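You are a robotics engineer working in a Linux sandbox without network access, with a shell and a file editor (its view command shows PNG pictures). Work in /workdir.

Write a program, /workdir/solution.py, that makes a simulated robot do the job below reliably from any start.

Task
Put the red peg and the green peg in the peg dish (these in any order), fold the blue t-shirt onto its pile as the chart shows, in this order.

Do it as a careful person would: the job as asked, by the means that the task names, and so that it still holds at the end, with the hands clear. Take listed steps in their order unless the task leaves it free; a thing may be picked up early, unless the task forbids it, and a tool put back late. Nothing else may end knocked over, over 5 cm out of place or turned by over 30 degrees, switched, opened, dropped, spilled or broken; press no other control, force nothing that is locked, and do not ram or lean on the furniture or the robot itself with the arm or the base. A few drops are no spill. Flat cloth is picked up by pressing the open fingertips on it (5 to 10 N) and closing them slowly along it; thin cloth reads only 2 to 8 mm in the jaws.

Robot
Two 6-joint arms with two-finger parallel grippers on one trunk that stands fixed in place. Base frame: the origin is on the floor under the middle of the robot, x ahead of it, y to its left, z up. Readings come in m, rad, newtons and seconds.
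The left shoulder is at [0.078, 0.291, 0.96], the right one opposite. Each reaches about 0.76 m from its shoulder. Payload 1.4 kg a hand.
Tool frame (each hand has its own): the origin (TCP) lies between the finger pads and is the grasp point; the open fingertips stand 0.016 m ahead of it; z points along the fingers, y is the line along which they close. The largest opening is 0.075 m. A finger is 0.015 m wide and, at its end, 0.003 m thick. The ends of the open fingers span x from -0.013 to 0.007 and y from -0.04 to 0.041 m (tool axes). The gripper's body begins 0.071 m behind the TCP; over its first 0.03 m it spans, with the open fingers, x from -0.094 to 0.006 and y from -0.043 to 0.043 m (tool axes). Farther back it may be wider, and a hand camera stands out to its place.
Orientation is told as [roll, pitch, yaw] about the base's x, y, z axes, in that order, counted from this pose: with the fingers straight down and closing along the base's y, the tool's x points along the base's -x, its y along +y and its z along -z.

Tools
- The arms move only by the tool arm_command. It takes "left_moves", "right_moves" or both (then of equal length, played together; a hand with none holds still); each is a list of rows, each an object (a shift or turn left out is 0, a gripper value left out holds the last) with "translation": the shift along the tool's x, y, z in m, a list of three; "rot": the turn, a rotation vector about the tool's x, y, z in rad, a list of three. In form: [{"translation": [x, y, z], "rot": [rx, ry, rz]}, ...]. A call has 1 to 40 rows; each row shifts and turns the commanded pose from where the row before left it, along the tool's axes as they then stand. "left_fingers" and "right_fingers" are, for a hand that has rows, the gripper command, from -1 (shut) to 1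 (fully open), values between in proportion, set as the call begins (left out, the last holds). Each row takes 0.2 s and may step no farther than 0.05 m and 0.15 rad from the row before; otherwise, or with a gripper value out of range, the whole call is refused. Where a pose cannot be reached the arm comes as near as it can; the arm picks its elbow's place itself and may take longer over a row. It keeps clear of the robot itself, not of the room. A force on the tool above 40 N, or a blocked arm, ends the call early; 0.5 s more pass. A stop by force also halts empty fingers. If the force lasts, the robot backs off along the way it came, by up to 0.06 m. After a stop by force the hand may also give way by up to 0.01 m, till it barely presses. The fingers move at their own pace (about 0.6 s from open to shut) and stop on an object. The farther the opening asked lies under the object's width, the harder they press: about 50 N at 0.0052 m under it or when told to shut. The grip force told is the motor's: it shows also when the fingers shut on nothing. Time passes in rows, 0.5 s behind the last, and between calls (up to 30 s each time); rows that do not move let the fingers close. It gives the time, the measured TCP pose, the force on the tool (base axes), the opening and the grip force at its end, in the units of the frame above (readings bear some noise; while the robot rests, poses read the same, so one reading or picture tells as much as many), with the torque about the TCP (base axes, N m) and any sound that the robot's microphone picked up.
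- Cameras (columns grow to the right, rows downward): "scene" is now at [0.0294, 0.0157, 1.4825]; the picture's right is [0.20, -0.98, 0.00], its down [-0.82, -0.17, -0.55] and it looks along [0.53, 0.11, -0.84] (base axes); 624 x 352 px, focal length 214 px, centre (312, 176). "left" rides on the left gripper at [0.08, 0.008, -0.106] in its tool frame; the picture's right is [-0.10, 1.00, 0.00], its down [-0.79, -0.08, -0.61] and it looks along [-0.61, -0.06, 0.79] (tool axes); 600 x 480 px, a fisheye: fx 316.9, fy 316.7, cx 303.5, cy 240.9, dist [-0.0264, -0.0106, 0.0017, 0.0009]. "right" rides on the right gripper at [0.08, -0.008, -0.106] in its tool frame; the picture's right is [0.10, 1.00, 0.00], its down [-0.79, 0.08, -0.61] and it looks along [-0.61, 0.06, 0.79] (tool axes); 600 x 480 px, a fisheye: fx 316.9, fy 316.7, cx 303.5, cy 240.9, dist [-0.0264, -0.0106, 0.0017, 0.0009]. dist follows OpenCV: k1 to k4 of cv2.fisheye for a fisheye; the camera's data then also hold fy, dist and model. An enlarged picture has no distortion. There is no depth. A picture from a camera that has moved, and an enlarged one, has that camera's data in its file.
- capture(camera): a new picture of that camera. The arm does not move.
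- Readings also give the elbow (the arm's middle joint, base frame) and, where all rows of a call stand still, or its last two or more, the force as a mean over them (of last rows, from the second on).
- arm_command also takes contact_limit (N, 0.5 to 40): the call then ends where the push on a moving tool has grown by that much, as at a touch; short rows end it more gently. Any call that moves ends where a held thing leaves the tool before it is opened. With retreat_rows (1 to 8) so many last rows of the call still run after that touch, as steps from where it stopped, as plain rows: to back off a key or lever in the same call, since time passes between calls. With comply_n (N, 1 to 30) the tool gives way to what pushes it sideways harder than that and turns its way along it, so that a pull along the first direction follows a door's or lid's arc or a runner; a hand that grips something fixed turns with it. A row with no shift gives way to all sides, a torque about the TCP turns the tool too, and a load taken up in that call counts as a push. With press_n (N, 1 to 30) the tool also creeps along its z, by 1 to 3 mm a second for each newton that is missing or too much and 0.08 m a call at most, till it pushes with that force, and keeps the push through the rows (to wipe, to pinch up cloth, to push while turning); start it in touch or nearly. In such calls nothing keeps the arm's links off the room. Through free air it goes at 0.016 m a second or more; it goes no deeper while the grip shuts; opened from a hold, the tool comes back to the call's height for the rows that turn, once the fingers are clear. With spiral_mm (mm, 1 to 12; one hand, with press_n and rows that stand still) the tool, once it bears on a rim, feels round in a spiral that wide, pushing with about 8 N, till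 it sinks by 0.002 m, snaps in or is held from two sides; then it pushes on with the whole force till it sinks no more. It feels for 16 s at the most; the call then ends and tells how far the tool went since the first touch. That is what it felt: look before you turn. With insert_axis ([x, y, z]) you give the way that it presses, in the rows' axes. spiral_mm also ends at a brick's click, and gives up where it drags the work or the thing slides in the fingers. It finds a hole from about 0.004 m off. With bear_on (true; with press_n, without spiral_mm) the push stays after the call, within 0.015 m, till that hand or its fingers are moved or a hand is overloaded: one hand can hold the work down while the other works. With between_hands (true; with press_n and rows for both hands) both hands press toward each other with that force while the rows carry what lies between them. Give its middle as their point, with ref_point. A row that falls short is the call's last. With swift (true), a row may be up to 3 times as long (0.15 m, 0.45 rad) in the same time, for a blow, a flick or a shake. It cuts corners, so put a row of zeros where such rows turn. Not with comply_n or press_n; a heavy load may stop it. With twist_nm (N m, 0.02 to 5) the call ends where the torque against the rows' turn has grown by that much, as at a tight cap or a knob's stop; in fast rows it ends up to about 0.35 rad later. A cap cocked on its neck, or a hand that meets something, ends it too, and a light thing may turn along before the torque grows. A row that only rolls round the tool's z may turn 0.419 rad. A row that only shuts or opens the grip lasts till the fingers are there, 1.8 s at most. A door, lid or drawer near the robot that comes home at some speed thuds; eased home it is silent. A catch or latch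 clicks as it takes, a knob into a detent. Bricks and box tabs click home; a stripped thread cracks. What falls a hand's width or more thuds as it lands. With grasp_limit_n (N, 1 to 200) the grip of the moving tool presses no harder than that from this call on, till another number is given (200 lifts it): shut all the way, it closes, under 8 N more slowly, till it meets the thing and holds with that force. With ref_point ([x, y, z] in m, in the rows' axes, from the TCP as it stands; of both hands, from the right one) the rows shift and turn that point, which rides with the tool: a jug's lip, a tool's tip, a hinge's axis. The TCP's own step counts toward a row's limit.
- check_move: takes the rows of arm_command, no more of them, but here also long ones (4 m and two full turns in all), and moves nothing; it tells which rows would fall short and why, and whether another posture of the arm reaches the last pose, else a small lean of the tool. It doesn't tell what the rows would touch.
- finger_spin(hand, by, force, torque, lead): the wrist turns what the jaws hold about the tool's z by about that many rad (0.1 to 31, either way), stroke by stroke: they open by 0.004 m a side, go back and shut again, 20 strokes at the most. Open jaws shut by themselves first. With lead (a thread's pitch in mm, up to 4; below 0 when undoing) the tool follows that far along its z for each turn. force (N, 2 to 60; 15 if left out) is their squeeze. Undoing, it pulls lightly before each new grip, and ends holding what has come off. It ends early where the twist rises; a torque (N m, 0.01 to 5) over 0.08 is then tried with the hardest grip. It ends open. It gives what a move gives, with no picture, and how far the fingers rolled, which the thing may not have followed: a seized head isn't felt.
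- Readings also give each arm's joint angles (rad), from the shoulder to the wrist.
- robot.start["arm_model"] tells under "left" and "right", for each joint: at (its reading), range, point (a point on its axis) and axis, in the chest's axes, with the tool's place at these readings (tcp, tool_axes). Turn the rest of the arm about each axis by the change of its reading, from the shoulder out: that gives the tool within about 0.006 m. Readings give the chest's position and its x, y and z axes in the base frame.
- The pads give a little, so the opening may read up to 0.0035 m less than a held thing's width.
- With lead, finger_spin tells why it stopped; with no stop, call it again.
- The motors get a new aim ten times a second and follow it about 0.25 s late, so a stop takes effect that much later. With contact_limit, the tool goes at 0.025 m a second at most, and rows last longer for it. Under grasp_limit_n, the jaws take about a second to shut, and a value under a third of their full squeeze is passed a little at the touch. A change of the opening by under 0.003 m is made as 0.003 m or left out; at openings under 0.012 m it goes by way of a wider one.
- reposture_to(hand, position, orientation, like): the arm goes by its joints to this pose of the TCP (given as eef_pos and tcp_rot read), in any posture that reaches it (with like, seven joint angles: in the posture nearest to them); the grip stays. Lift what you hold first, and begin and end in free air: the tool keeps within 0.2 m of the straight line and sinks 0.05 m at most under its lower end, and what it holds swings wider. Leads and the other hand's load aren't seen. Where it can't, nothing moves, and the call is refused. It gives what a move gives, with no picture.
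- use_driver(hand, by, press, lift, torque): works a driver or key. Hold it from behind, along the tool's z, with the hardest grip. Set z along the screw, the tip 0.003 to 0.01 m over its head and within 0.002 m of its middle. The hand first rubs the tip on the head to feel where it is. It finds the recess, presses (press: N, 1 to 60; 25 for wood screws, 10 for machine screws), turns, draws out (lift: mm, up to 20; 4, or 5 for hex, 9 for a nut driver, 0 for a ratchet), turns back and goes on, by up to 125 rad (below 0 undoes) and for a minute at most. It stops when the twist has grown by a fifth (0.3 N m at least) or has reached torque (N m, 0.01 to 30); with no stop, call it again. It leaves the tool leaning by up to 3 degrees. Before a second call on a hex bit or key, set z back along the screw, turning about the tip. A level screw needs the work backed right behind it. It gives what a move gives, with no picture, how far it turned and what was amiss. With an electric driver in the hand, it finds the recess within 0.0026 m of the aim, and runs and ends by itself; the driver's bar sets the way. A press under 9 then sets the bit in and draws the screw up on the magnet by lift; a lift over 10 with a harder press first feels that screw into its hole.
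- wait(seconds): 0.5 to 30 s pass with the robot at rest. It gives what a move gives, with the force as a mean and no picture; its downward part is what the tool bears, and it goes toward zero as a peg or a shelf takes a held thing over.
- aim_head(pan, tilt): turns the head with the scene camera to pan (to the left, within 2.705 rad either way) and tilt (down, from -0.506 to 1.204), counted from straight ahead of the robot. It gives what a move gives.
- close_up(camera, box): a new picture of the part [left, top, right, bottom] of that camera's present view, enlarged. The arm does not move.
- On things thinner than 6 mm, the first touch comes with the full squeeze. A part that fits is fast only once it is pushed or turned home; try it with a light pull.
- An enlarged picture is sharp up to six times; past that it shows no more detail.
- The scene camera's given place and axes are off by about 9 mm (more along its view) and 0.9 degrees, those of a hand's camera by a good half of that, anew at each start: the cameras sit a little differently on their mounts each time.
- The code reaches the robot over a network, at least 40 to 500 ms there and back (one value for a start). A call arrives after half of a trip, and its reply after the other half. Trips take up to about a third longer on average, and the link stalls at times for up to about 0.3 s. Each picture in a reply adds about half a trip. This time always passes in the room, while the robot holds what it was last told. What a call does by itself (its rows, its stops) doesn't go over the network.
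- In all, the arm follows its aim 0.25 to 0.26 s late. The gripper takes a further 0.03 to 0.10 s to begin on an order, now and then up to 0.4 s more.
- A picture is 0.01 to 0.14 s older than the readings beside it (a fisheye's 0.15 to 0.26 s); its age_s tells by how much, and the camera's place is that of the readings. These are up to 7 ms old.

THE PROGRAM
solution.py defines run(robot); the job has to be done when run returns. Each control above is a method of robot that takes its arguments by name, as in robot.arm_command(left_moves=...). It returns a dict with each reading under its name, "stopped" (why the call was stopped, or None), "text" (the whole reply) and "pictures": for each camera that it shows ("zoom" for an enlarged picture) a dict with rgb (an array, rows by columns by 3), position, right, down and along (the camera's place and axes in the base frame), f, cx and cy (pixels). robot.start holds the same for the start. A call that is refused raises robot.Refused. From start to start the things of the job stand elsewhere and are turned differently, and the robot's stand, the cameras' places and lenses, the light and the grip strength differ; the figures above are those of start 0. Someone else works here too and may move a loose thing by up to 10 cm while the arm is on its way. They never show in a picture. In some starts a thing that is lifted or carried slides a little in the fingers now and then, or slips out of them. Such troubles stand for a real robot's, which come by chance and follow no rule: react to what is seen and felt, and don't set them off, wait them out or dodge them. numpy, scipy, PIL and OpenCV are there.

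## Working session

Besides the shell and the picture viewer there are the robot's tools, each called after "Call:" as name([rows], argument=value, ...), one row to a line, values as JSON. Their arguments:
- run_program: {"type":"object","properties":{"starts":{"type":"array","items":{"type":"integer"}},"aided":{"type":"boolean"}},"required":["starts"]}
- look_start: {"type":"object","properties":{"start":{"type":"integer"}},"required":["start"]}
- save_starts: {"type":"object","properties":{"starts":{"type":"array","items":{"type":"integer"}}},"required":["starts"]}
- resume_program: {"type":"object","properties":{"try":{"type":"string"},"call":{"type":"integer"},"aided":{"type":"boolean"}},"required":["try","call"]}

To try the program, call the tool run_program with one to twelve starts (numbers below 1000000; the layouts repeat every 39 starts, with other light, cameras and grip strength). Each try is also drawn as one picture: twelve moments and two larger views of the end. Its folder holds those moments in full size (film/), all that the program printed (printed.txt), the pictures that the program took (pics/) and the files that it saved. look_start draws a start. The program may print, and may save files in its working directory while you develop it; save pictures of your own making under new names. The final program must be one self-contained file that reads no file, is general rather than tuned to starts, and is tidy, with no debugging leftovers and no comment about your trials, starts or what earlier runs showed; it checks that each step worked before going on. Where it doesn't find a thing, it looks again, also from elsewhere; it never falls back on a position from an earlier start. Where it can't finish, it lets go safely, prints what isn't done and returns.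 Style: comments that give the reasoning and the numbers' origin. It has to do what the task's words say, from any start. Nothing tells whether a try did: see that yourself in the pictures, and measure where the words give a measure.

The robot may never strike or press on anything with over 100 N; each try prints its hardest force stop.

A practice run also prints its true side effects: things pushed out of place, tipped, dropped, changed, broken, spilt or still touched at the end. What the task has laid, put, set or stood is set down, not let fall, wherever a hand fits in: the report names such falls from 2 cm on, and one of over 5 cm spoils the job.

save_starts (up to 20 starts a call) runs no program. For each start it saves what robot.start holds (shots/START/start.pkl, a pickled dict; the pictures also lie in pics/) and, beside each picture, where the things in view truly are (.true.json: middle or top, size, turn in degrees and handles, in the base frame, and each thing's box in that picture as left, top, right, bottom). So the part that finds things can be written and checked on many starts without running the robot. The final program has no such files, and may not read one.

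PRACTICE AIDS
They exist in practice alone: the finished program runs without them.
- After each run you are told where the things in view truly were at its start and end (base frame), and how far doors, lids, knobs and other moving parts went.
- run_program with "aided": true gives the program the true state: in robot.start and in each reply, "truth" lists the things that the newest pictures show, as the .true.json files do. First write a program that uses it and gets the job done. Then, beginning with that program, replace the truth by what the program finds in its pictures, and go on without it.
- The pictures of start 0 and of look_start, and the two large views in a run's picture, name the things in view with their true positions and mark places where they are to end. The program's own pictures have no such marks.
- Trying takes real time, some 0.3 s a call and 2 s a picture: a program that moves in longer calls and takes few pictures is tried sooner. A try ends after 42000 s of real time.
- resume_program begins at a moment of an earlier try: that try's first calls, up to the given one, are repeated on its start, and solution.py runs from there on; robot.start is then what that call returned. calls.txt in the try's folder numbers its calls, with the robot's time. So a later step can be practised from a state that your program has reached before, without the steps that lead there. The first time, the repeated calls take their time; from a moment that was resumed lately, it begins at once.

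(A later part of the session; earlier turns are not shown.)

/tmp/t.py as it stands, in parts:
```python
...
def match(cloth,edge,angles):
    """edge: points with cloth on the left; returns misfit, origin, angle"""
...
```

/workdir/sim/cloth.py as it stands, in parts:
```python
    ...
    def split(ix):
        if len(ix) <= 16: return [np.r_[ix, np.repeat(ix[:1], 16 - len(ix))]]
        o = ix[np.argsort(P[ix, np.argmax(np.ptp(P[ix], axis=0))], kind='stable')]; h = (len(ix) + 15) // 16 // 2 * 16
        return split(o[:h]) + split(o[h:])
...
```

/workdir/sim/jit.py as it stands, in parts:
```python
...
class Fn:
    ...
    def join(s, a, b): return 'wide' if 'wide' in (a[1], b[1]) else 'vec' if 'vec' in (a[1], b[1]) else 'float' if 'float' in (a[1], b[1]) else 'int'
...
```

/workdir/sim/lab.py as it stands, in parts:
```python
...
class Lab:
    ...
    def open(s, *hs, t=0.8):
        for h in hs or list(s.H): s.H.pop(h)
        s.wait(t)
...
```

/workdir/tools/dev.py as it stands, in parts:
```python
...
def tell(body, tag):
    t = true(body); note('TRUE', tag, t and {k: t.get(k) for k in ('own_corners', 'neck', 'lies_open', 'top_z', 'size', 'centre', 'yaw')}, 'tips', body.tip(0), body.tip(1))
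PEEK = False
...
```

View /workdir/view/a.png

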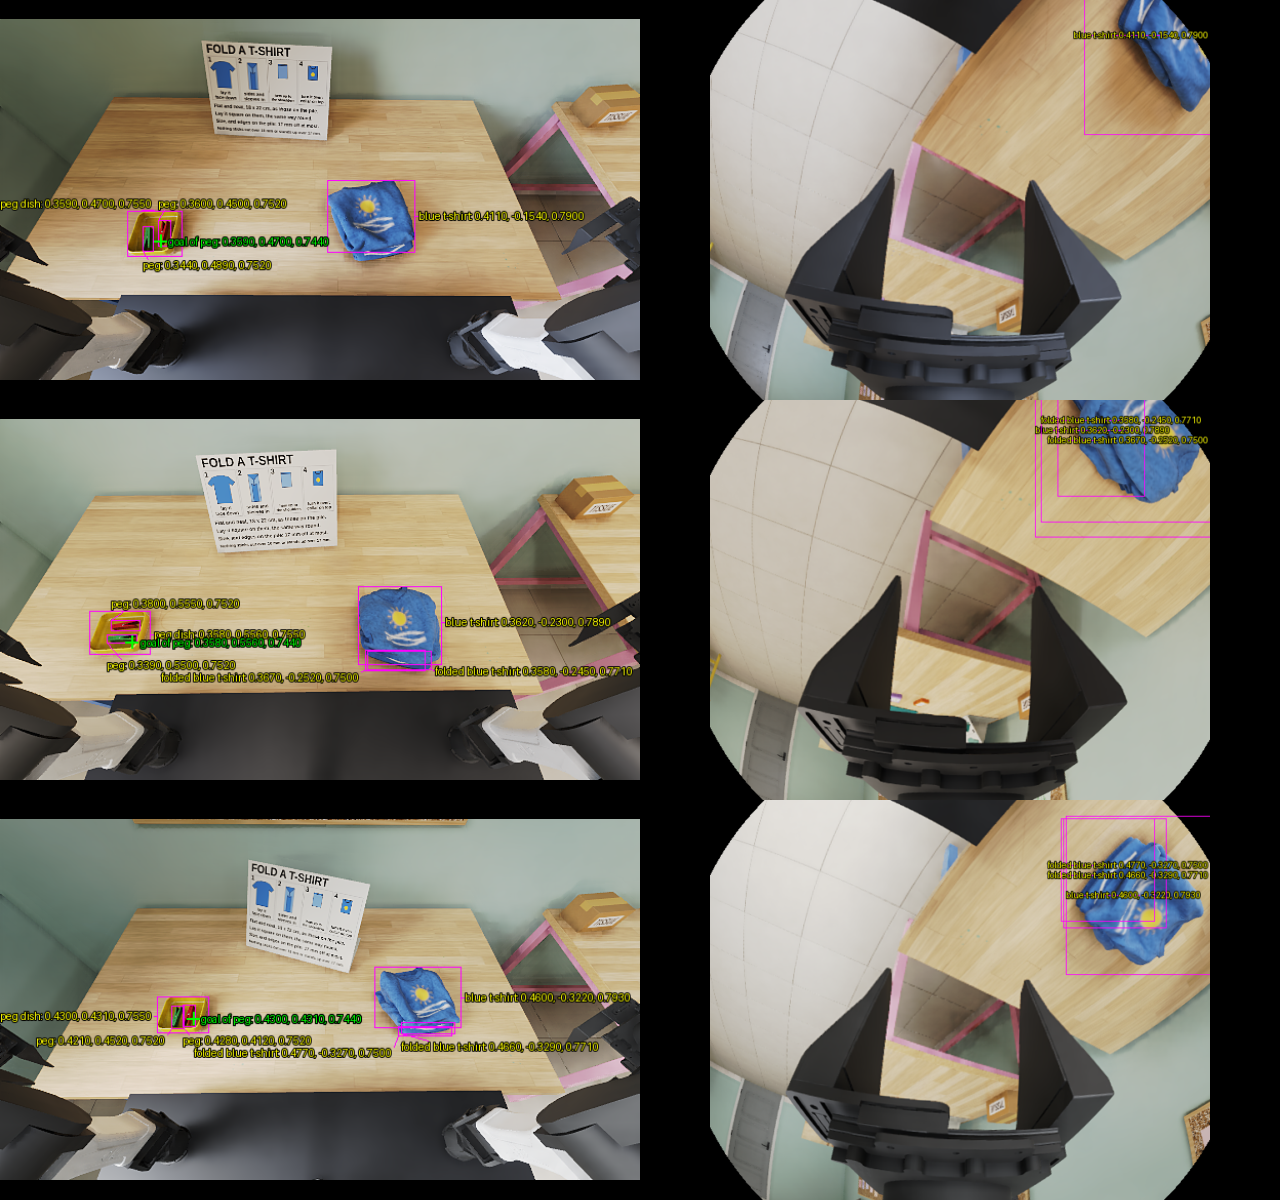

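```bash
cd /workdir && for s in 43 50 53 64; do echo "=== $s"; sed -n '/far fold: widths/,/pile was/p' runs/030_start$s/log.txt | grep "TRUE\|# box\|hover\|fold reads\|shift\|!!\|Error" | sed "s/np.float64//g; s/'own_corners'/c/; s/'size': None, //; s/, 'yaw': None//; s/'//g" | cut -c1-300; done
```

```text
=== 43
   # TRUE folded {c: [[0.326, 0.209, 0.752], [0.445, 0.23, 0.775], [0.387, -0.079, 0.765], [0.46, -0.059, 0.751]], neck: [0.382, -0.177, 0.742], lies_open: 0.48, top_z: 0.78, centre: [0.39, 0.019, 0.75]} tips [0.453 0.198 0.761] [ 0.386 -0.064  0.765]
   # TRUE seen {c: [[0.326, 0.209, 0.752], [0.437, 0.235, 0.769], [0.382, -0.086, 0.759], [0.461, -0.059, 0.75]], neck: [0.382, -0.176, 0.742], lies_open: 0.5, top_z: 0.779, centre: [0.39, 0.019, 0.75]} tips [0.161 0.471 1.026] [ 0.164 -0.473  1.024]
   # box [0.377 0.022] -86.7341 size 0.1819 0.3931 fill 0.9884 widths [0.175 0.183 0.182 0.179 0.183]
   # shift [0.02  0.016] misfit 0.0329
   # hover 1 [0.303 0.185] closing 121.0952 tilt 0.375
   # shift [0.014 0.   ] misfit 0.0367
   # hover 0 [0.442 0.219] closing 55.6143 tilt 0.075
   # TRUE folded {c: [[0.335, -0.053, 0.787], [0.463, -0.104, 0.771], [0.38, -0.085, 0.758], [0.463, -0.06, 0.744]], neck: [0.382, -0.175, 0.742], lies_open: 0.3, top_z: 0.797, centre: [0.395, -0.04, 0.754]} tips [ 0.47  -0.084  0.77 ] [ 0.334 -0.051  0.769]
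   # TRUE seen {c: [[0.336, -0.117, 0.766], [0.459, -0.112, 0.756], [0.377, -0.088, 0.755], [0.462, -0.061, 0.746]], neck: [0.382, -0.175, 0.742], lies_open: 0.3, top_z: 0.787, centre: [0.394, -0.041, 0.754]} tips [0.164 0.479 1.03 ] [ 0.163 -0.474  1.024]
   # box [ 0.388 -0.06 ] -87.3071 size 0.1967 0.2261 fill 0.9741 widths [0.193 0.201 0.201 0.193 0.176]
   # shift [ 0.002 -0.016] misfit 0.0773
   # hover 0 [ 0.322 -0.22 ] closing 11.0429 tilt 0.4778
   # shift [0.004 0.008] misfit 0.0321
   # hover 1 [ 0.305 -0.382] closing -11.8754 tilt 0.2389
   # shift [-0.01  -0.004] misfit 0.0258
   # hover 0 [0.304 0.034] closing -78.7127 tilt 0.3
   # shift [0.022 0.011] misfit 0.0237
   # hover 1 [0.464 0.036] closing 129.9352 tilt 0.3
   # fold reads 0.0049 0.0032
   # TRUE package hung {c: [[0.547, -0.274, 0.87], [0.497, -0.425, 0.902], [0.52, -0.314, 0.872], [0.527, -0.371, 0.907]], neck: [0.548, -0.299, 0.788], lies_open: 0.1, top_z: 1.053, centre: [0.544, -0.323, 0.942]} tips [ 0.553 -0.263  1.024] [ 0.542 -0.393  1.029]
   # TRUE package laid {c: [[0.445, -0.263, 0.793], [0.364, -0.399, 0.754], [0.439, -0.322, 0.789], [0.414, -0.364, 0.802]], neck: [0.526, -0.3, 0.791], lies_open: 0.29, top_z: 0.839, centre: [0.385, -0.313, 0.801]} tips [ 0.329 -0.245  0.811] [ 0.31  -0.374  0.806]
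   # TRUE ON PILE {c: [[0.448, -0.264, 0.789], [0.367, -0.4, 0.753], [0.441, -0.322, 0.785], [0.418, -0.366, 0.798]], neck: [0.527, -0.3, 0.783], lies_open: 0.31, top_z: 0.839, centre: [0.386, -0.313, 0.798]} tips [0.16  0.472 1.024] [ 0.163 -0.473  1.024]
=== 50
   # TRUE folded {c: [[0.327, 0.216, 0.751], [0.395, 0.232, 0.773], [0.355, -0.083, 0.753], [0.414, -0.117, 0.753]], neck: [0.398, -0.179, 0.742], lies_open: 0.53, top_z: 0.776, centre: [0.366, 0.005, 0.747]} tips [0.406 0.202 0.761] [ 0.35  -0.071  0.764]
   # TRUE seen {c: [[0.327, 0.216, 0.751], [0.368, 0.228, 0.756], [0.357, -0.079, 0.762], [0.413, -0.119, 0.753]], neck: [0.396, -0.18, 0.742], lies_open: 0.54, top_z: 0.777, centre: [0.365, 0.005, 0.747]} tips [0.162 0.473 1.022] [ 0.164 -0.473  1.025]
   # box [0.381 0.034] -82.8953 size 0.1892 0.4254 fill 0.9981 widths [0.177 0.186 0.187 0.192 0.197]
   # shift [-0.022  0.022] misfit 0.0202
   # hover 1 [0.286 0.22 ] closing 134.7562 tilt 0.45
   # shift [-0.018 -0.012] misfit 0.0244
   # hover 0 [0.427 0.239] closing 49.631 tilt 0.0
      !! right hand out of reach, approached as far as the arm can: row 3 (row 3: the arm would meet the robots body; short by 0.004 m and 0.035 rad)
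      !! right hand out of reach, approached as far as the arm can: row 3 (row 3: the arm would meet the robots body; short by 0.009 m and 0.017 rad)
      !! right hand out of reach, approached as far as the arm can: row 2 (row 2: the arm would meet the robots body; short by 0.003 m and 0.017 rad)
   # TRUE folded {c: [[0.34, -0.11, 0.772], [0.428, -0.137, 0.757], [0.356, -0.082, 0.761], [0.41, -0.113, 0.75]], neck: [0.395, -0.174, 0.742], lies_open: 0.29, top_z: 0.78, centre: [0.369, -0.062, 0.752]} tips [ 0.46  -0.12   0.767] [ 0.309 -0.1    0.767]
   # TRUE seen {c: [[0.348, -0.168, 0.754], [0.426, -0.165, 0.751], [0.356, -0.107, 0.761], [0.408, -0.141, 0.75]], neck: [0.391, -0.201, 0.742], lies_open: 0.29, top_z: 0.779, centre: [0.369, -0.089, 0.752]} tips [0.161 0.472 1.028] [ 0.164 -0.472  1.023]
   # box [ 0.387 -0.089] -84.0412 size 0.2014 0.2173 fill 0.9982 widths [0.204 0.2   0.197 0.204 0.204]
   # shift [-0.006 -0.012] misfit 0.0577
   # hover 0 [ 0.297 -0.26 ] closing 9.7877 tilt 0.5972
   # shift [-0.01  -0.008] misfit 0.0332
   # hover 1 [ 0.325 -0.425] closing 15.5173 tilt 0.2389
   # shift [-0.018 -0.01 ] misfit 0.0204
   # hover 0 [ 0.297 -0.01 ] closing 150.3898 tilt 0.15
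   # shift [-0.016  0.006] misfit 0.0215
   # hover 1 [0.466 0.014] closing 41.5278 tilt 0.225
   # fold reads 0.0046 0.0032
   # TRUE package hung {c: [[0.52, -0.247, 0.85], [0.5, -0.411, 0.845], [0.514, -0.308, 0.844], [0.551, -0.288, 0.843]], neck: [0.563, -0.287, 0.801], lies_open: 0.11, top_z: 1.032, centre: [0.532, -0.298, 0.919]} tips [ 0.507 -0.235  1.017] [ 0.534 -0.387  1.021]
   # TRUE package laid {c: [[0.454, -0.244, 0.791], [0.467, -0.422, 0.759], [0.48, -0.321, 0.783], [0.497, -0.315, 0.788]], neck: [0.513, -0.312, 0.757], lies_open: 0.32, top_z: 0.827, centre: [0.41, -0.324, 0.791]} tips [ 0.307 -0.273  0.805] [ 0.317 -0.43   0.804]
   # TRUE ON PILE {c: [[0.455, -0.243, 0.79], [0.466, -0.421, 0.757], [0.48, -0.321, 0.783], [0.499, -0.314, 0.787]], neck: [0.513, -0.31, 0.754], lies_open: 0.33, top_z: 0.821, centre: [0.41, -0.323, 0.791]} tips [0.162 0.476 1.025] [ 0.162 -0.474  1.023]
=== 53
   # TRUE folded {c: [[0.4, -0.25, 0.754], [0.285, -0.236, 0.747], [0.398, 0.085, 0.751], [0.338, 0.037, 0.762]], neck: [0.369, 0.169, 0.742], lies_open: 0.47, top_z: 0.785, centre: [0.344, -0.022, 0.75]} tips [0.327 0.024 0.764] [ 0.395 -0.213  0.761]
   # TRUE seen {c: [[0.399, -0.25, 0.756], [0.285, -0.236, 0.747], [0.399, 0.087, 0.749], [0.33, 0.037, 0.765]], neck: [0.369, 0.169, 0.742], lies_open: 0.49, top_z: 0.774, centre: [0.345, -0.022, 0.748]} tips [0.164 0.474 1.021] [ 0.161 -0.474  1.025]
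   # box [ 0.376 -0.022] 86.2758 size 0.1823 0.4265 fill 0.9982 widths [0.184 0.184 0.179 0.177 0.18 ]
   # shift [-0.032 -0.024] misfit 0.0315
   # hover 0 [ 0.291 -0.213] closing 28.98 tilt 0.45
   # shift [-0.032 -0.008] misfit 0.0354
   # hover 1 [ 0.441 -0.226] closing 143.5716 tilt 0.0
   # TRUE folded {c: [[0.412, 0.115, 0.776], [0.295, 0.096, 0.769], [0.399, 0.087, 0.745], [0.324, 0.049, 0.758]], neck: [0.369, 0.169, 0.742], lies_open: 0.25, top_z: 0.801, centre: [0.347, 0.062, 0.755]} tips [0.284 0.105 0.772] [0.422 0.116 0.765]
   # TRUE seen {c: [[0.433, 0.164, 0.76], [0.311, 0.197, 0.758], [0.397, 0.097, 0.746], [0.321, 0.063, 0.759]], neck: [0.374, 0.181, 0.742], lies_open: 0.25, top_z: 0.797, centre: [0.345, 0.079, 0.755]} tips [0.163 0.474 1.02 ] [ 0.163 -0.474  1.031]
   # box [0.38  0.106] 79.4003 size 0.1985 0.2036 fill 0.9969 widths [0.192 0.202 0.203 0.198 0.194]
   # shift [-0.03  -0.006] misfit 0.05
   # hover 0 [ 0.308 -0.132] closing 2.9345 tilt 0.4778
   # shift [-0.038  0.   ] misfit 0.0296
   # hover 1 [ 0.317 -0.296] closing 8.6641 tilt 0.2389
      !! left hand out of reach, approached as far as the arm can: row 9 (row 9: the arm would meet the other arm; short by 0.012 m and 0.209 rad)
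      !! right hand out of reach, approached as far as the arm can: row 9 (row 9: the arm would meet the other arm; short by 0.031 m and 0.105 rad)
   # shift [-0.03  -0.006] misfit 0.0257
   # hover 1 [0.288 0.039] closing 38.0655 tilt 0.225
   # shift [-0.05  -0.018] misfit 0.0447
   # hover 0 [0.449 0.008] closing 133.8313 tilt 0.375
   # fold reads 0.0044 0.004
   # TRUE package hung {c: [[0.445, -0.099, 0.841], [0.456, -0.294, 0.824], [0.497, -0.191, 0.824], [0.482, -0.19, 0.882]], neck: [0.532, -0.146, 0.807], lies_open: 0.14, top_z: 1.022, centre: [0.489, -0.194, 0.914]} tips [ 0.483 -0.131  1.011] [ 0.488 -0.274  1.003]
   # TRUE package laid {c: [[0.421, -0.121, 0.759], [0.437, -0.315, 0.767], [0.468, -0.211, 0.787], [0.403, -0.183, 0.791]], neck: [0.49, -0.15, 0.769], lies_open: 0.32, top_z: 0.83, centre: [0.373, -0.202, 0.792]} tips [ 0.295 -0.142  0.819] [ 0.297 -0.282  0.804]
   # TRUE ON PILE {c: [[0.421, -0.121, 0.759], [0.437, -0.315, 0.767], [0.47, -0.211, 0.785], [0.404, -0.182, 0.791]], neck: [0.491, -0.15, 0.769], lies_open: 0.34, top_z: 0.828, centre: [0.374, -0.202, 0.791]} tips [0.162 0.476 1.02 ] [ 0.162 -0.473  1.021]
=== 64
   # TRUE folded {c: [[0.409, -0.245, 0.756], [0.315, -0.232, 0.75], [0.422, 0.089, 0.75], [0.336, 0.061, 0.766]], neck: [0.391, 0.168, 0.742], lies_open: 0.48, top_z: 0.781, centre: [0.366, -0.02, 0.75]} tips [0.337 0.056 0.765] [ 0.409 -0.216  0.763]
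   # TRUE seen {c: [[0.413, -0.247, 0.751], [0.315, -0.232, 0.75], [0.422, 0.089, 0.75], [0.329, 0.063, 0.763]], neck: [0.391, 0.169, 0.742], lies_open: 0.48, top_z: 0.778, centre: [0.366, -0.02, 0.749]} tips [0.163 0.473 1.025] [ 0.162 -0.473  1.021]
   # box [ 0.372 -0.026] 86.906 size 0.1761 0.4295 fill 0.9967 widths [0.173 0.179 0.171 0.174 0.173]
   # shift [-0.002 -0.012] misfit 0.0197
   # hover 0 [ 0.295 -0.218] closing 45.9805 tilt 0.45
   # shift [-0.012 -0.004] misfit 0.023
   # hover 1 [ 0.435 -0.228] closing 131.1056 tilt 0.075
   # TRUE folded {c: [[0.428, 0.121, 0.781], [0.321, 0.118, 0.777], [0.422, 0.087, 0.744], [0.32, 0.075, 0.754]], neck: [0.391, 0.167, 0.742], lies_open: 0.25, top_z: 0.796, centre: [0.367, 0.061, 0.755]} tips [0.308 0.119 0.767] [0.44  0.122 0.769]
   # TRUE seen {c: [[0.455, 0.16, 0.768], [0.333, 0.161, 0.751], [0.422, 0.087, 0.746], [0.322, 0.072, 0.755]], neck: [0.392, 0.167, 0.742], lies_open: 0.26, top_z: 0.789, centre: [0.368, 0.062, 0.754]} tips [0.162 0.472 1.025] [ 0.16  -0.469  1.031]
   # box [0.38  0.083] 85.7601 size 0.2 0.2061 fill 0.9963 widths [0.195 0.199 0.205 0.201 0.191]
   # shift [-0.004 -0.002] misfit 0.059
   # hover 0 [ 0.305 -0.142] closing -11.3473 tilt 0.3583
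   # shift [-0.014 -0.001] misfit 0.0263
   # hover 1 [ 0.321 -0.308] closing 40.2189 tilt 0.1194
      !! left hand out of reach, approached as far as the arm can: row 9 (row 9: the arm would meet the other arm; short by 0.004 m and 0.087 rad)
      !! right hand out of reach, approached as far as the arm can: row 9 (row 9: the arm would meet the other arm; short by 0.012 m and 0.035 rad)
   # shift [-0.01  -0.003] misfit 0.0173
   # hover 1 [0.293 0.002] closing 50.9734 tilt 0.0
   # shift [-0.028 -0.012] misfit 0.0196
   # hover 0 [ 0.454 -0.008] closing 140.1911 tilt 0.375
   # fold reads 0.0052 0.0061
   # TRUE package hung {c: [[0.503, -0.092, 0.836], [0.487, -0.283, 0.833], [0.528, -0.147, 0.874], [0.505, -0.214, 0.879]], neck: [0.554, -0.171, 0.814], lies_open: 0.1, top_z: 1.029, centre: [0.519, -0.192, 0.923]} tips [ 0.508 -0.13   1.013] [ 0.515 -0.269  1.005]
   # TRUE package laid {c: [[0.45, -0.117, 0.762], [0.452, -0.319, 0.761], [0.463, -0.189, 0.796], [0.438, -0.218, 0.788]], neck: [0.509, -0.188, 0.783], lies_open: 0.31, top_z: 0.832, centre: [0.392, -0.213, 0.796]} tips [ 0.312 -0.155  0.819] [ 0.313 -0.297  0.804]
   # TRUE ON PILE {c: [[0.449, -0.116, 0.762], [0.452, -0.318, 0.76], [0.465, -0.189, 0.794], [0.439, -0.218, 0.787]], neck: [0.511, -0.188, 0.783], lies_open: 0.32, top_z: 0.827, centre: [0.392, -0.212, 0.794]} tips [0.16  0.475 1.025] [ 0.162 -0.474  1.025]
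```

```bash
cd /workdir && python - <<'E'
import cv2,numpy as np
rows=[]
for s in (50,53,64):
    im=cv2.imread(f'runs/030_start{s}/film.png')
    rows.append(im[400:600])
ends=[]
for s,(x,y) in zip((43,50,53,64),((435,787),(372,822),(400,830),(418,800))):
    im=cv2.imread(f'runs/030_start{s}/film.png'); ends.append(cv2.resize(im[y-55:y+55,x-55:x+55],(320,320),interpolation=cv2.INTER_CUBIC))
cv2.imwrite('view/a.png',np.vstack(rows+[np.hstack(ends)]))
E
```

```text
(no output)
```

View /workdir/view/a.png

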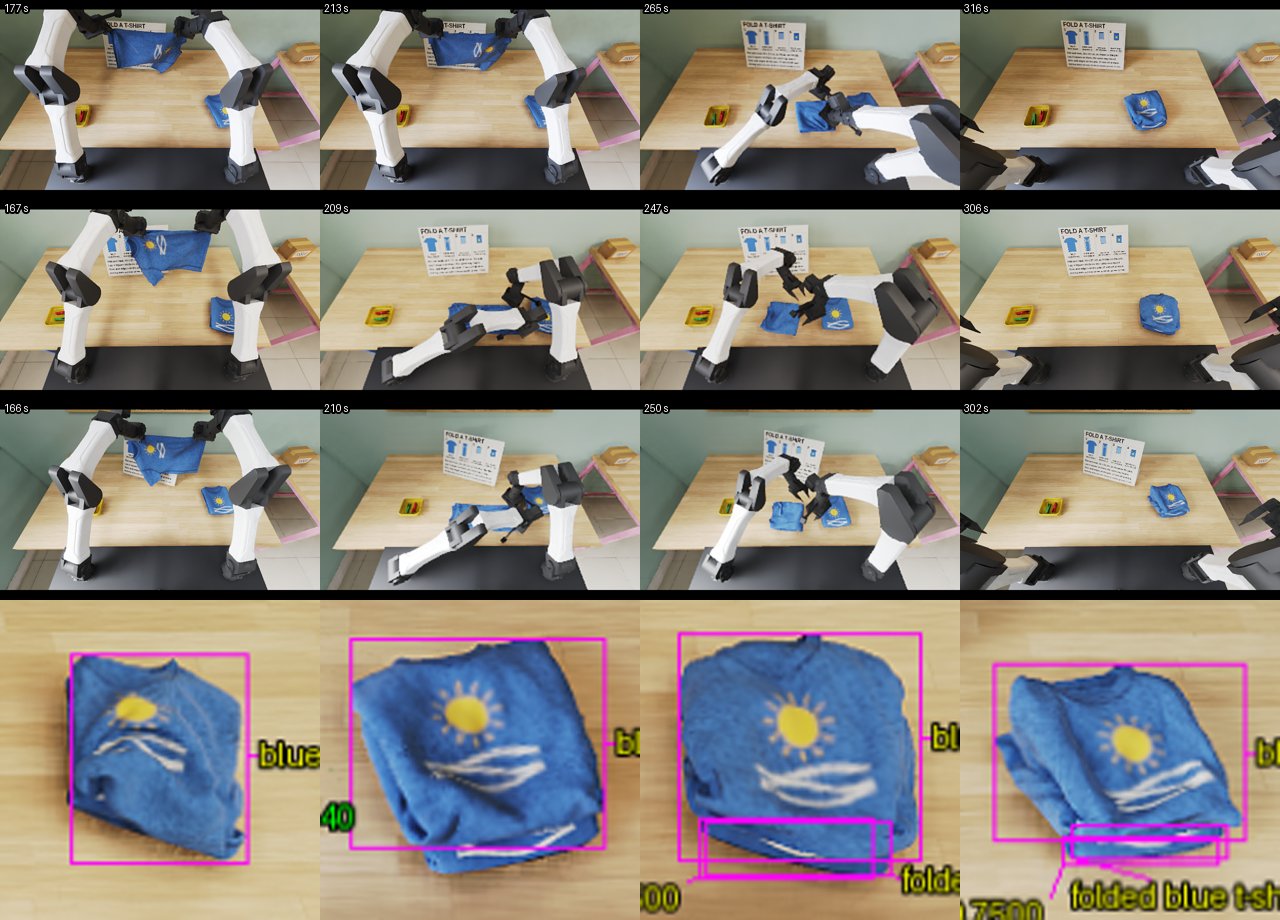

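```bash
cd /workdir && for s in 56 59 75 71; do echo "=== $s"; grep -h "lie:\|ROUND\|SLIP\|Error\|Trouble\|ALL DONE\|# hung\|# peg\|!!" runs/030_start$s/log.txt | sed "s/np.float64//g; s/straight.*folds/folds/; s/low quarter [0-9.]* //" | cut -c1-170; done; python - <<'E'
import re
for s in (43,50,53,64):
    tot=0; out=[]
    for l in open(f'runs/030_start{s}/log.txt'):
        m=re.match(r' *(\d+) t=(\S+) cpu \S+ real (\d+)',l)
        if m: tot+=int(m[3]); n=m[1]
        if re.search('# (lie|box|far fold|fold reads|pile was|ALL DONE)',l): out.append(f"{l.split()[1]}@{n}:{tot//60}")
    print(s,' '.join(out))
E
grep -n "" runs/030_start64/calls.txt | sed -n 118,140p
```

```text
=== 56
   # peg red (array([0.323, 0.012]), (0.9811066312946322)) hand 0 dish True seen (array([0.322, 0.023]), (0.9944910738993872))
      !! stopped in row 2 (left hand): the held thing left the tool; the commanded pose is now the measured one
   # peg red (array([ 0.312, -0.017]), (1.190482567389045)) hand 0 dish True seen (array([ 0.312, -0.006]), (1.1859502130953252))
   # peg green (array([ 0.458, -0.32 ]), (-2.813014447558383)) hand 1 dish True seen (array([ 0.484, -0.292]), (-2.713102289105714))
   # peg green (array([ 0.484, -0.292]), (-2.713102289105714)) hand 1 dish True seen (array([ 0.479, -0.292]), (-2.7124605384118317))
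   # lie: misfit 0.0128 0.0153 mess area 0.0348 hem 1 turn 22.9183 folds [0.021 0.023] neat False
   # hung 0.218 median 0.158 sun 0 spread 0.3827
   # ROUND diagonal newer 1
   # ROUND neighbour bare 0.325 tip [0.466 0.064]
   # hung 0.226 median 0.182 sun 0 spread 0.3808
   # ROUND diagonal newer 0
   # ROUND neighbour bare 0.0 tip [0.474 0.006]
   # hung 0.43 median 0.39 sun 0 spread 0.2834
   # ROUND end newer 1
   # hung 0.418 median 0.226 sun 71 spread 0.3684
   # ROUND diagonal newer 0
   # ROUND neighbour bare 0.0 tip [0.522 0.04 ]
   # lie: misfit 0.0115 0.012 mess area 0.0543 hem 0 turn -1.1459 folds [-0.029  0.098] neat False
   # hung 0.31 median 0.17 sun 0 spread 0.2838
   # ROUND diagonal newer 0
   # ROUND neighbour bare 0.4 tip [ 0.458 -0.068]
   # hung 0.278 median 0.134 sun 0 spread 0.3973
   # ROUND diagonal newer 1
   # ROUND neighbour bare 0.0 tip [0.452 0.01 ]
   # hung 0.418 median 0.386 sun 62 spread 0.2787
   # ROUND end newer 0
   # hung 0.402 median 0.248 sun 0 spread 0.3648
   # ROUND side newer 1
   # hung 0.298 median 0.206 sun 0 spread 0.3356
   # lie: misfit 0.0104 0.0143 mess area 0.0892 hem 0 turn -6.3025 folds [0.168 0.093] neat False
   # hung 0.318 median 0.284 sun 0 spread 0.4442
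   # ROUND side newer 1
   # hung 0.242 median 0.17 sun 0 spread 0.4166
   # lie: misfit 0.0111 0.0154 hem far area 0.0986 hem 0 turn -21.1994 folds [0.17  0.039] neat False
    if _time.time() - _T0 > CAP * 60: raise TimeoutError('dev cap')
TimeoutError: dev cap
=== 59
   # peg red (array([0.338, 0.183]), (2.213225568510784)) hand 0 dish True seen (array([0.341, 0.171]), (2.206974714059851))
   # peg green (array([ 0.373, -0.395]), (1.4712696947850763)) hand 1 dish False seen (array([ 0.368, -0.396]), (1.4463971915326057))
   # peg green (array([0.309, 0.012]), (-2.925083456059739)) hand 0 dish True seen (array([ 0.3  , -0.004]), (-2.95002772077588))
   # peg green (array([ 0.306, -0.002]), (-2.9153381089107815)) hand 0 dish True seen (array([ 0.298, -0.016]), (-2.9284031611813974))
   # lie: misfit 0.0128 0.0152 mess area 0.0343 hem 1 turn 10.8862 folds [0.039 0.006] neat False
   # hung 0.294 median 0.27 sun 0 spread 0.4365
   # ROUND side newer 0
   # hung 0.222 median 0.202 sun 0 spread 0.4095
   # lie: misfit 0.0108 0.0151 hem far area 0.103 hem 1 turn 18.3346 folds [0.2   0.069] neat False
   # hung 0.422 median 0.394 sun 0 spread 0.3019
   # ROUND end newer 1
   # hung 0.37 median 0.278 sun 0 spread 0.3744
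   # ROUND side newer 0
   # hung 0.274 median 0.222 sun 0 spread 0.347
   # lie: misfit 0.0077 0.0133 sideways area 0.0942 hem 1 turn -0.0 folds [0.091 0.089] neat False
   # hung 0.282 median 0.198 sun 21 spread 0.3301
   # lie: misfit 0.0048 0.0047 sideways area 0.0976 hem 1 turn -1.0313 folds [0.098 0.061] neat False
   # hung 0.282 median 0.19 sun 0 spread 0.3742
   # lie: misfit 0.0084 0.0124 sideways area 0.1033 hem 0 turn -14.3239 folds [0.128 0.059] neat False
   # hung 0.378 median 0.192 sun 0 spread 0.3486
   # lie: misfit 0.0085 0.0084 sideways area 0.0816 hem 1 turn -19.9389 folds [-0.032  0.102] neat False
   # hung 0.214 median 0.1 sun 0 spread 0.3992
   # lie: misfit 0.0075 0.0102 sideways area 0.0692 hem 1 turn 25.7831 folds [ 0.075 -0.059] neat False
   # hung 0.238 median 0.172 sun 0 spread 0.2838
   # lie: misfit 0.0062 0.008 sideways area 0.0949 hem 1 turn 17.9336 folds [0.14  0.008] neat False
   # hung 0.226 median 0.122 sun 0 spread 0.4675
   # ROUND diagonal newer 0
   # ROUND neighbour bare 0.0 tip [ 0.524 -0.128]
   # hung 0.358 median 0.326 sun 56 spread 0.4138
   # ROUND side newer 1
   # hung 0.286 median 0.246 sun 61 spread 0.3838
   # lie: misfit 0.0109 0.0152 hem far area 0.1022 hem 1 turn 20.6265 folds [0.207 0.103] neat False
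   # hung 0.414 median 0.392 sun 0 spread 0.2899
   # ROUND end newer 1
   # hung 0.382 median 0.286 sun 62 spread 0.3644
   # ROUND side newer 0
   # hung 0.266 median 0.206 sun 50 spread 0.3414
   # lie: misfit 0.0041 0.0061 sideways area 0.1074 hem 1 turn -10.9435 folds [0.093 0.138] neat False
   # hung 0.278 median 0.208 sun 0 spread 0.3649
    raise Trouble('the shirt could not be spread out')
<run_path>.Trouble: the shirt could not be spread out
   # ALL DONE ['the shirt onto its pile']
=== 75
   # peg red (array([0.447, 0.111]), (2.9432269582644794)) hand 0 dish True seen (array([0.446, 0.111]), (2.8889530497768807))
   # peg green (array([ 0.339, -0.328]), (1.831774633640322)) hand 1 dish False seen (array([ 0.336, -0.327]), (1.81513031074051))
   # peg green (array([0.328, 0.   ]), (-2.9168512444857804)) hand 0 dish True seen (array([0.322, 0.004]), (-2.978122185128484))
   # lie: misfit 0.0126 0.0152 mess area 0.0363 hem 1 turn 20.0535 folds [0.025 0.027] neat False
   # hung 0.162 median 0.102 sun 0 spread 0.393
   # ROUND diagonal newer 0
   # hung 0.19 median 0.114 sun 0 spread 0.3825
   # lie: misfit 0.0076 0.0103 mess area 0.0562 hem 0 turn 18.3346 folds [-0.085  0.031] neat False
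   # hung 0.306 median 0.214 sun 51 spread 0.5012
   # ROUND diagonal newer 0
   # ROUND neighbour bare 0.825 tip [0.506 0.024]
   # hung 0.378 median 0.302 sun 0 spread 0.3672
   # ROUND side newer 1
   # hung 0.29 median 0.216 sun 0 spread 0.3446
   # lie: misfit 0.0059 0.0114 sideways area 0.1029 hem 0 turn -0.0 folds [0.098 0.104] neat False
   # hung 0.382 median 0.276 sun 49 spread 0.3217
   # lie: misfit 0.0086 0.0096 sideways area 0.1084 hem 0 turn -6.3025 folds [0.154 0.067] neat False
   # hung 0.31 median 0.174 sun 0 spread 0.3446
   # lie: misfit 0.0067 0.0084 sideways area 0.0944 hem 0 turn 4.4691 folds [0.069 0.055] neat False
   # hung 0.386 median 0.234 sun 0 spread 0.3487
   # lie: misfit 0.0093 0.007 sideways area 0.0925 hem 0 turn 5.7296 folds [0.071 0.059] neat False
   # hung 0.37 median 0.212 sun 0 spread 0.3627
   # lie: misfit 0.0098 0.0063 sideways area 0.088 hem 0 turn -3.2659 folds [0.097 0.016] neat False
   # hung 0.338 median 0.206 sun 33 spread 0.3778
   # lie: misfit 0.0104 0.0125 mess area 0.0846 hem 1 turn 12.0321 folds [0.078 0.033] neat False
   # hung 0.242 median 0.142 sun 0 spread 0.4499
   # ROUND diagonal newer 1
   # ROUND neighbour bare 0.0 tip [0.478 0.026]
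   # hung 0.434 median 0.394 sun 0 spread 0.2922
   # ROUND end newer 0
   # hung 0.45 median 0.304 sun 68 spread 0.356
   # ROUND side newer 1
   # hung 0.366 median 0.248 sun 51 spread 0.3318
   # lie: misfit 0.0044 0.0036 sideways area 0.1166 hem 1 turn -10.7143 folds [0.082 0.175] neat False
    if _time.time() - _T0 > CAP * 60: raise TimeoutError('dev cap')
TimeoutError: dev cap
=== 71
   # peg red (array([0.21 , 0.208]), (2.2664961386787676)) hand 0 dish False seen (array([0.209, 0.215]), (2.2363270757495606))
   # peg red (array([0.265, 0.05 ]), (3.116462818699063)) hand 0 dish True seen (array([0.267, 0.057]), (3.128714816151646))
    raise Trouble(f'the {loose[0]} peg is not in sight')
<run_path>.Trouble: the green peg is not in sight
   # ALL DONE ['the pegs into the dish', 'the shirt onto its pile']
43 lie:@45:3 lie:@100:34 lie:@114:38 lie:@115:38 far@122:40 box@132:42 box@149:47 fold@166:49 pile@180:54 ALL@204:63
50 lie:@45:4 lie:@53:7 lie:@121:44 lie:@135:48 lie:@149:52 lie:@163:56 lie:@164:56 far@171:58 box@181:61 box@206:70 fold@224:73 pile@238:80 ALL@242:82
53 lie:@43:4 lie:@84:29 lie:@98:35 lie:@112:40 lie:@113:40 far@120:42 box@130:45 box@147:52 fold@168:56 pile@182:64 ALL@194:70
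64 lie:@42:4 lie:@82:29 lie:@96:35 lie:@110:40 lie:@111:40 far@118:41 box@128:45 box@145:51 fold@165:55 pile@179:64 ALL@187:69
118:118 187.6 s capture
119:119 191.5 s arm_command
120:120 191.9 s close_up
121:121 192.6 s capture
122:122 193.1 s capture
123:123 194.9 s arm_command
124:124 196.3 s arm_command
125:125 196.8 s capture
126:126 197.4 s capture
127:127 201.0 s arm_command
128:128 201.4 s close_up
129:129 205.3 s arm_command
130:130 205.7 s capture
131:131 206.4 s capture
132:132 209.7 s arm_command
133:133 211.2 s arm_command
134:134 211.7 s capture
135:135 212.2 s capture
136:136 216.9 s arm_command
137:137 217.3 s close_up
138:138 217.9 s capture
139:139 218.5 s capture
140:140 220.7 s arm_command
```

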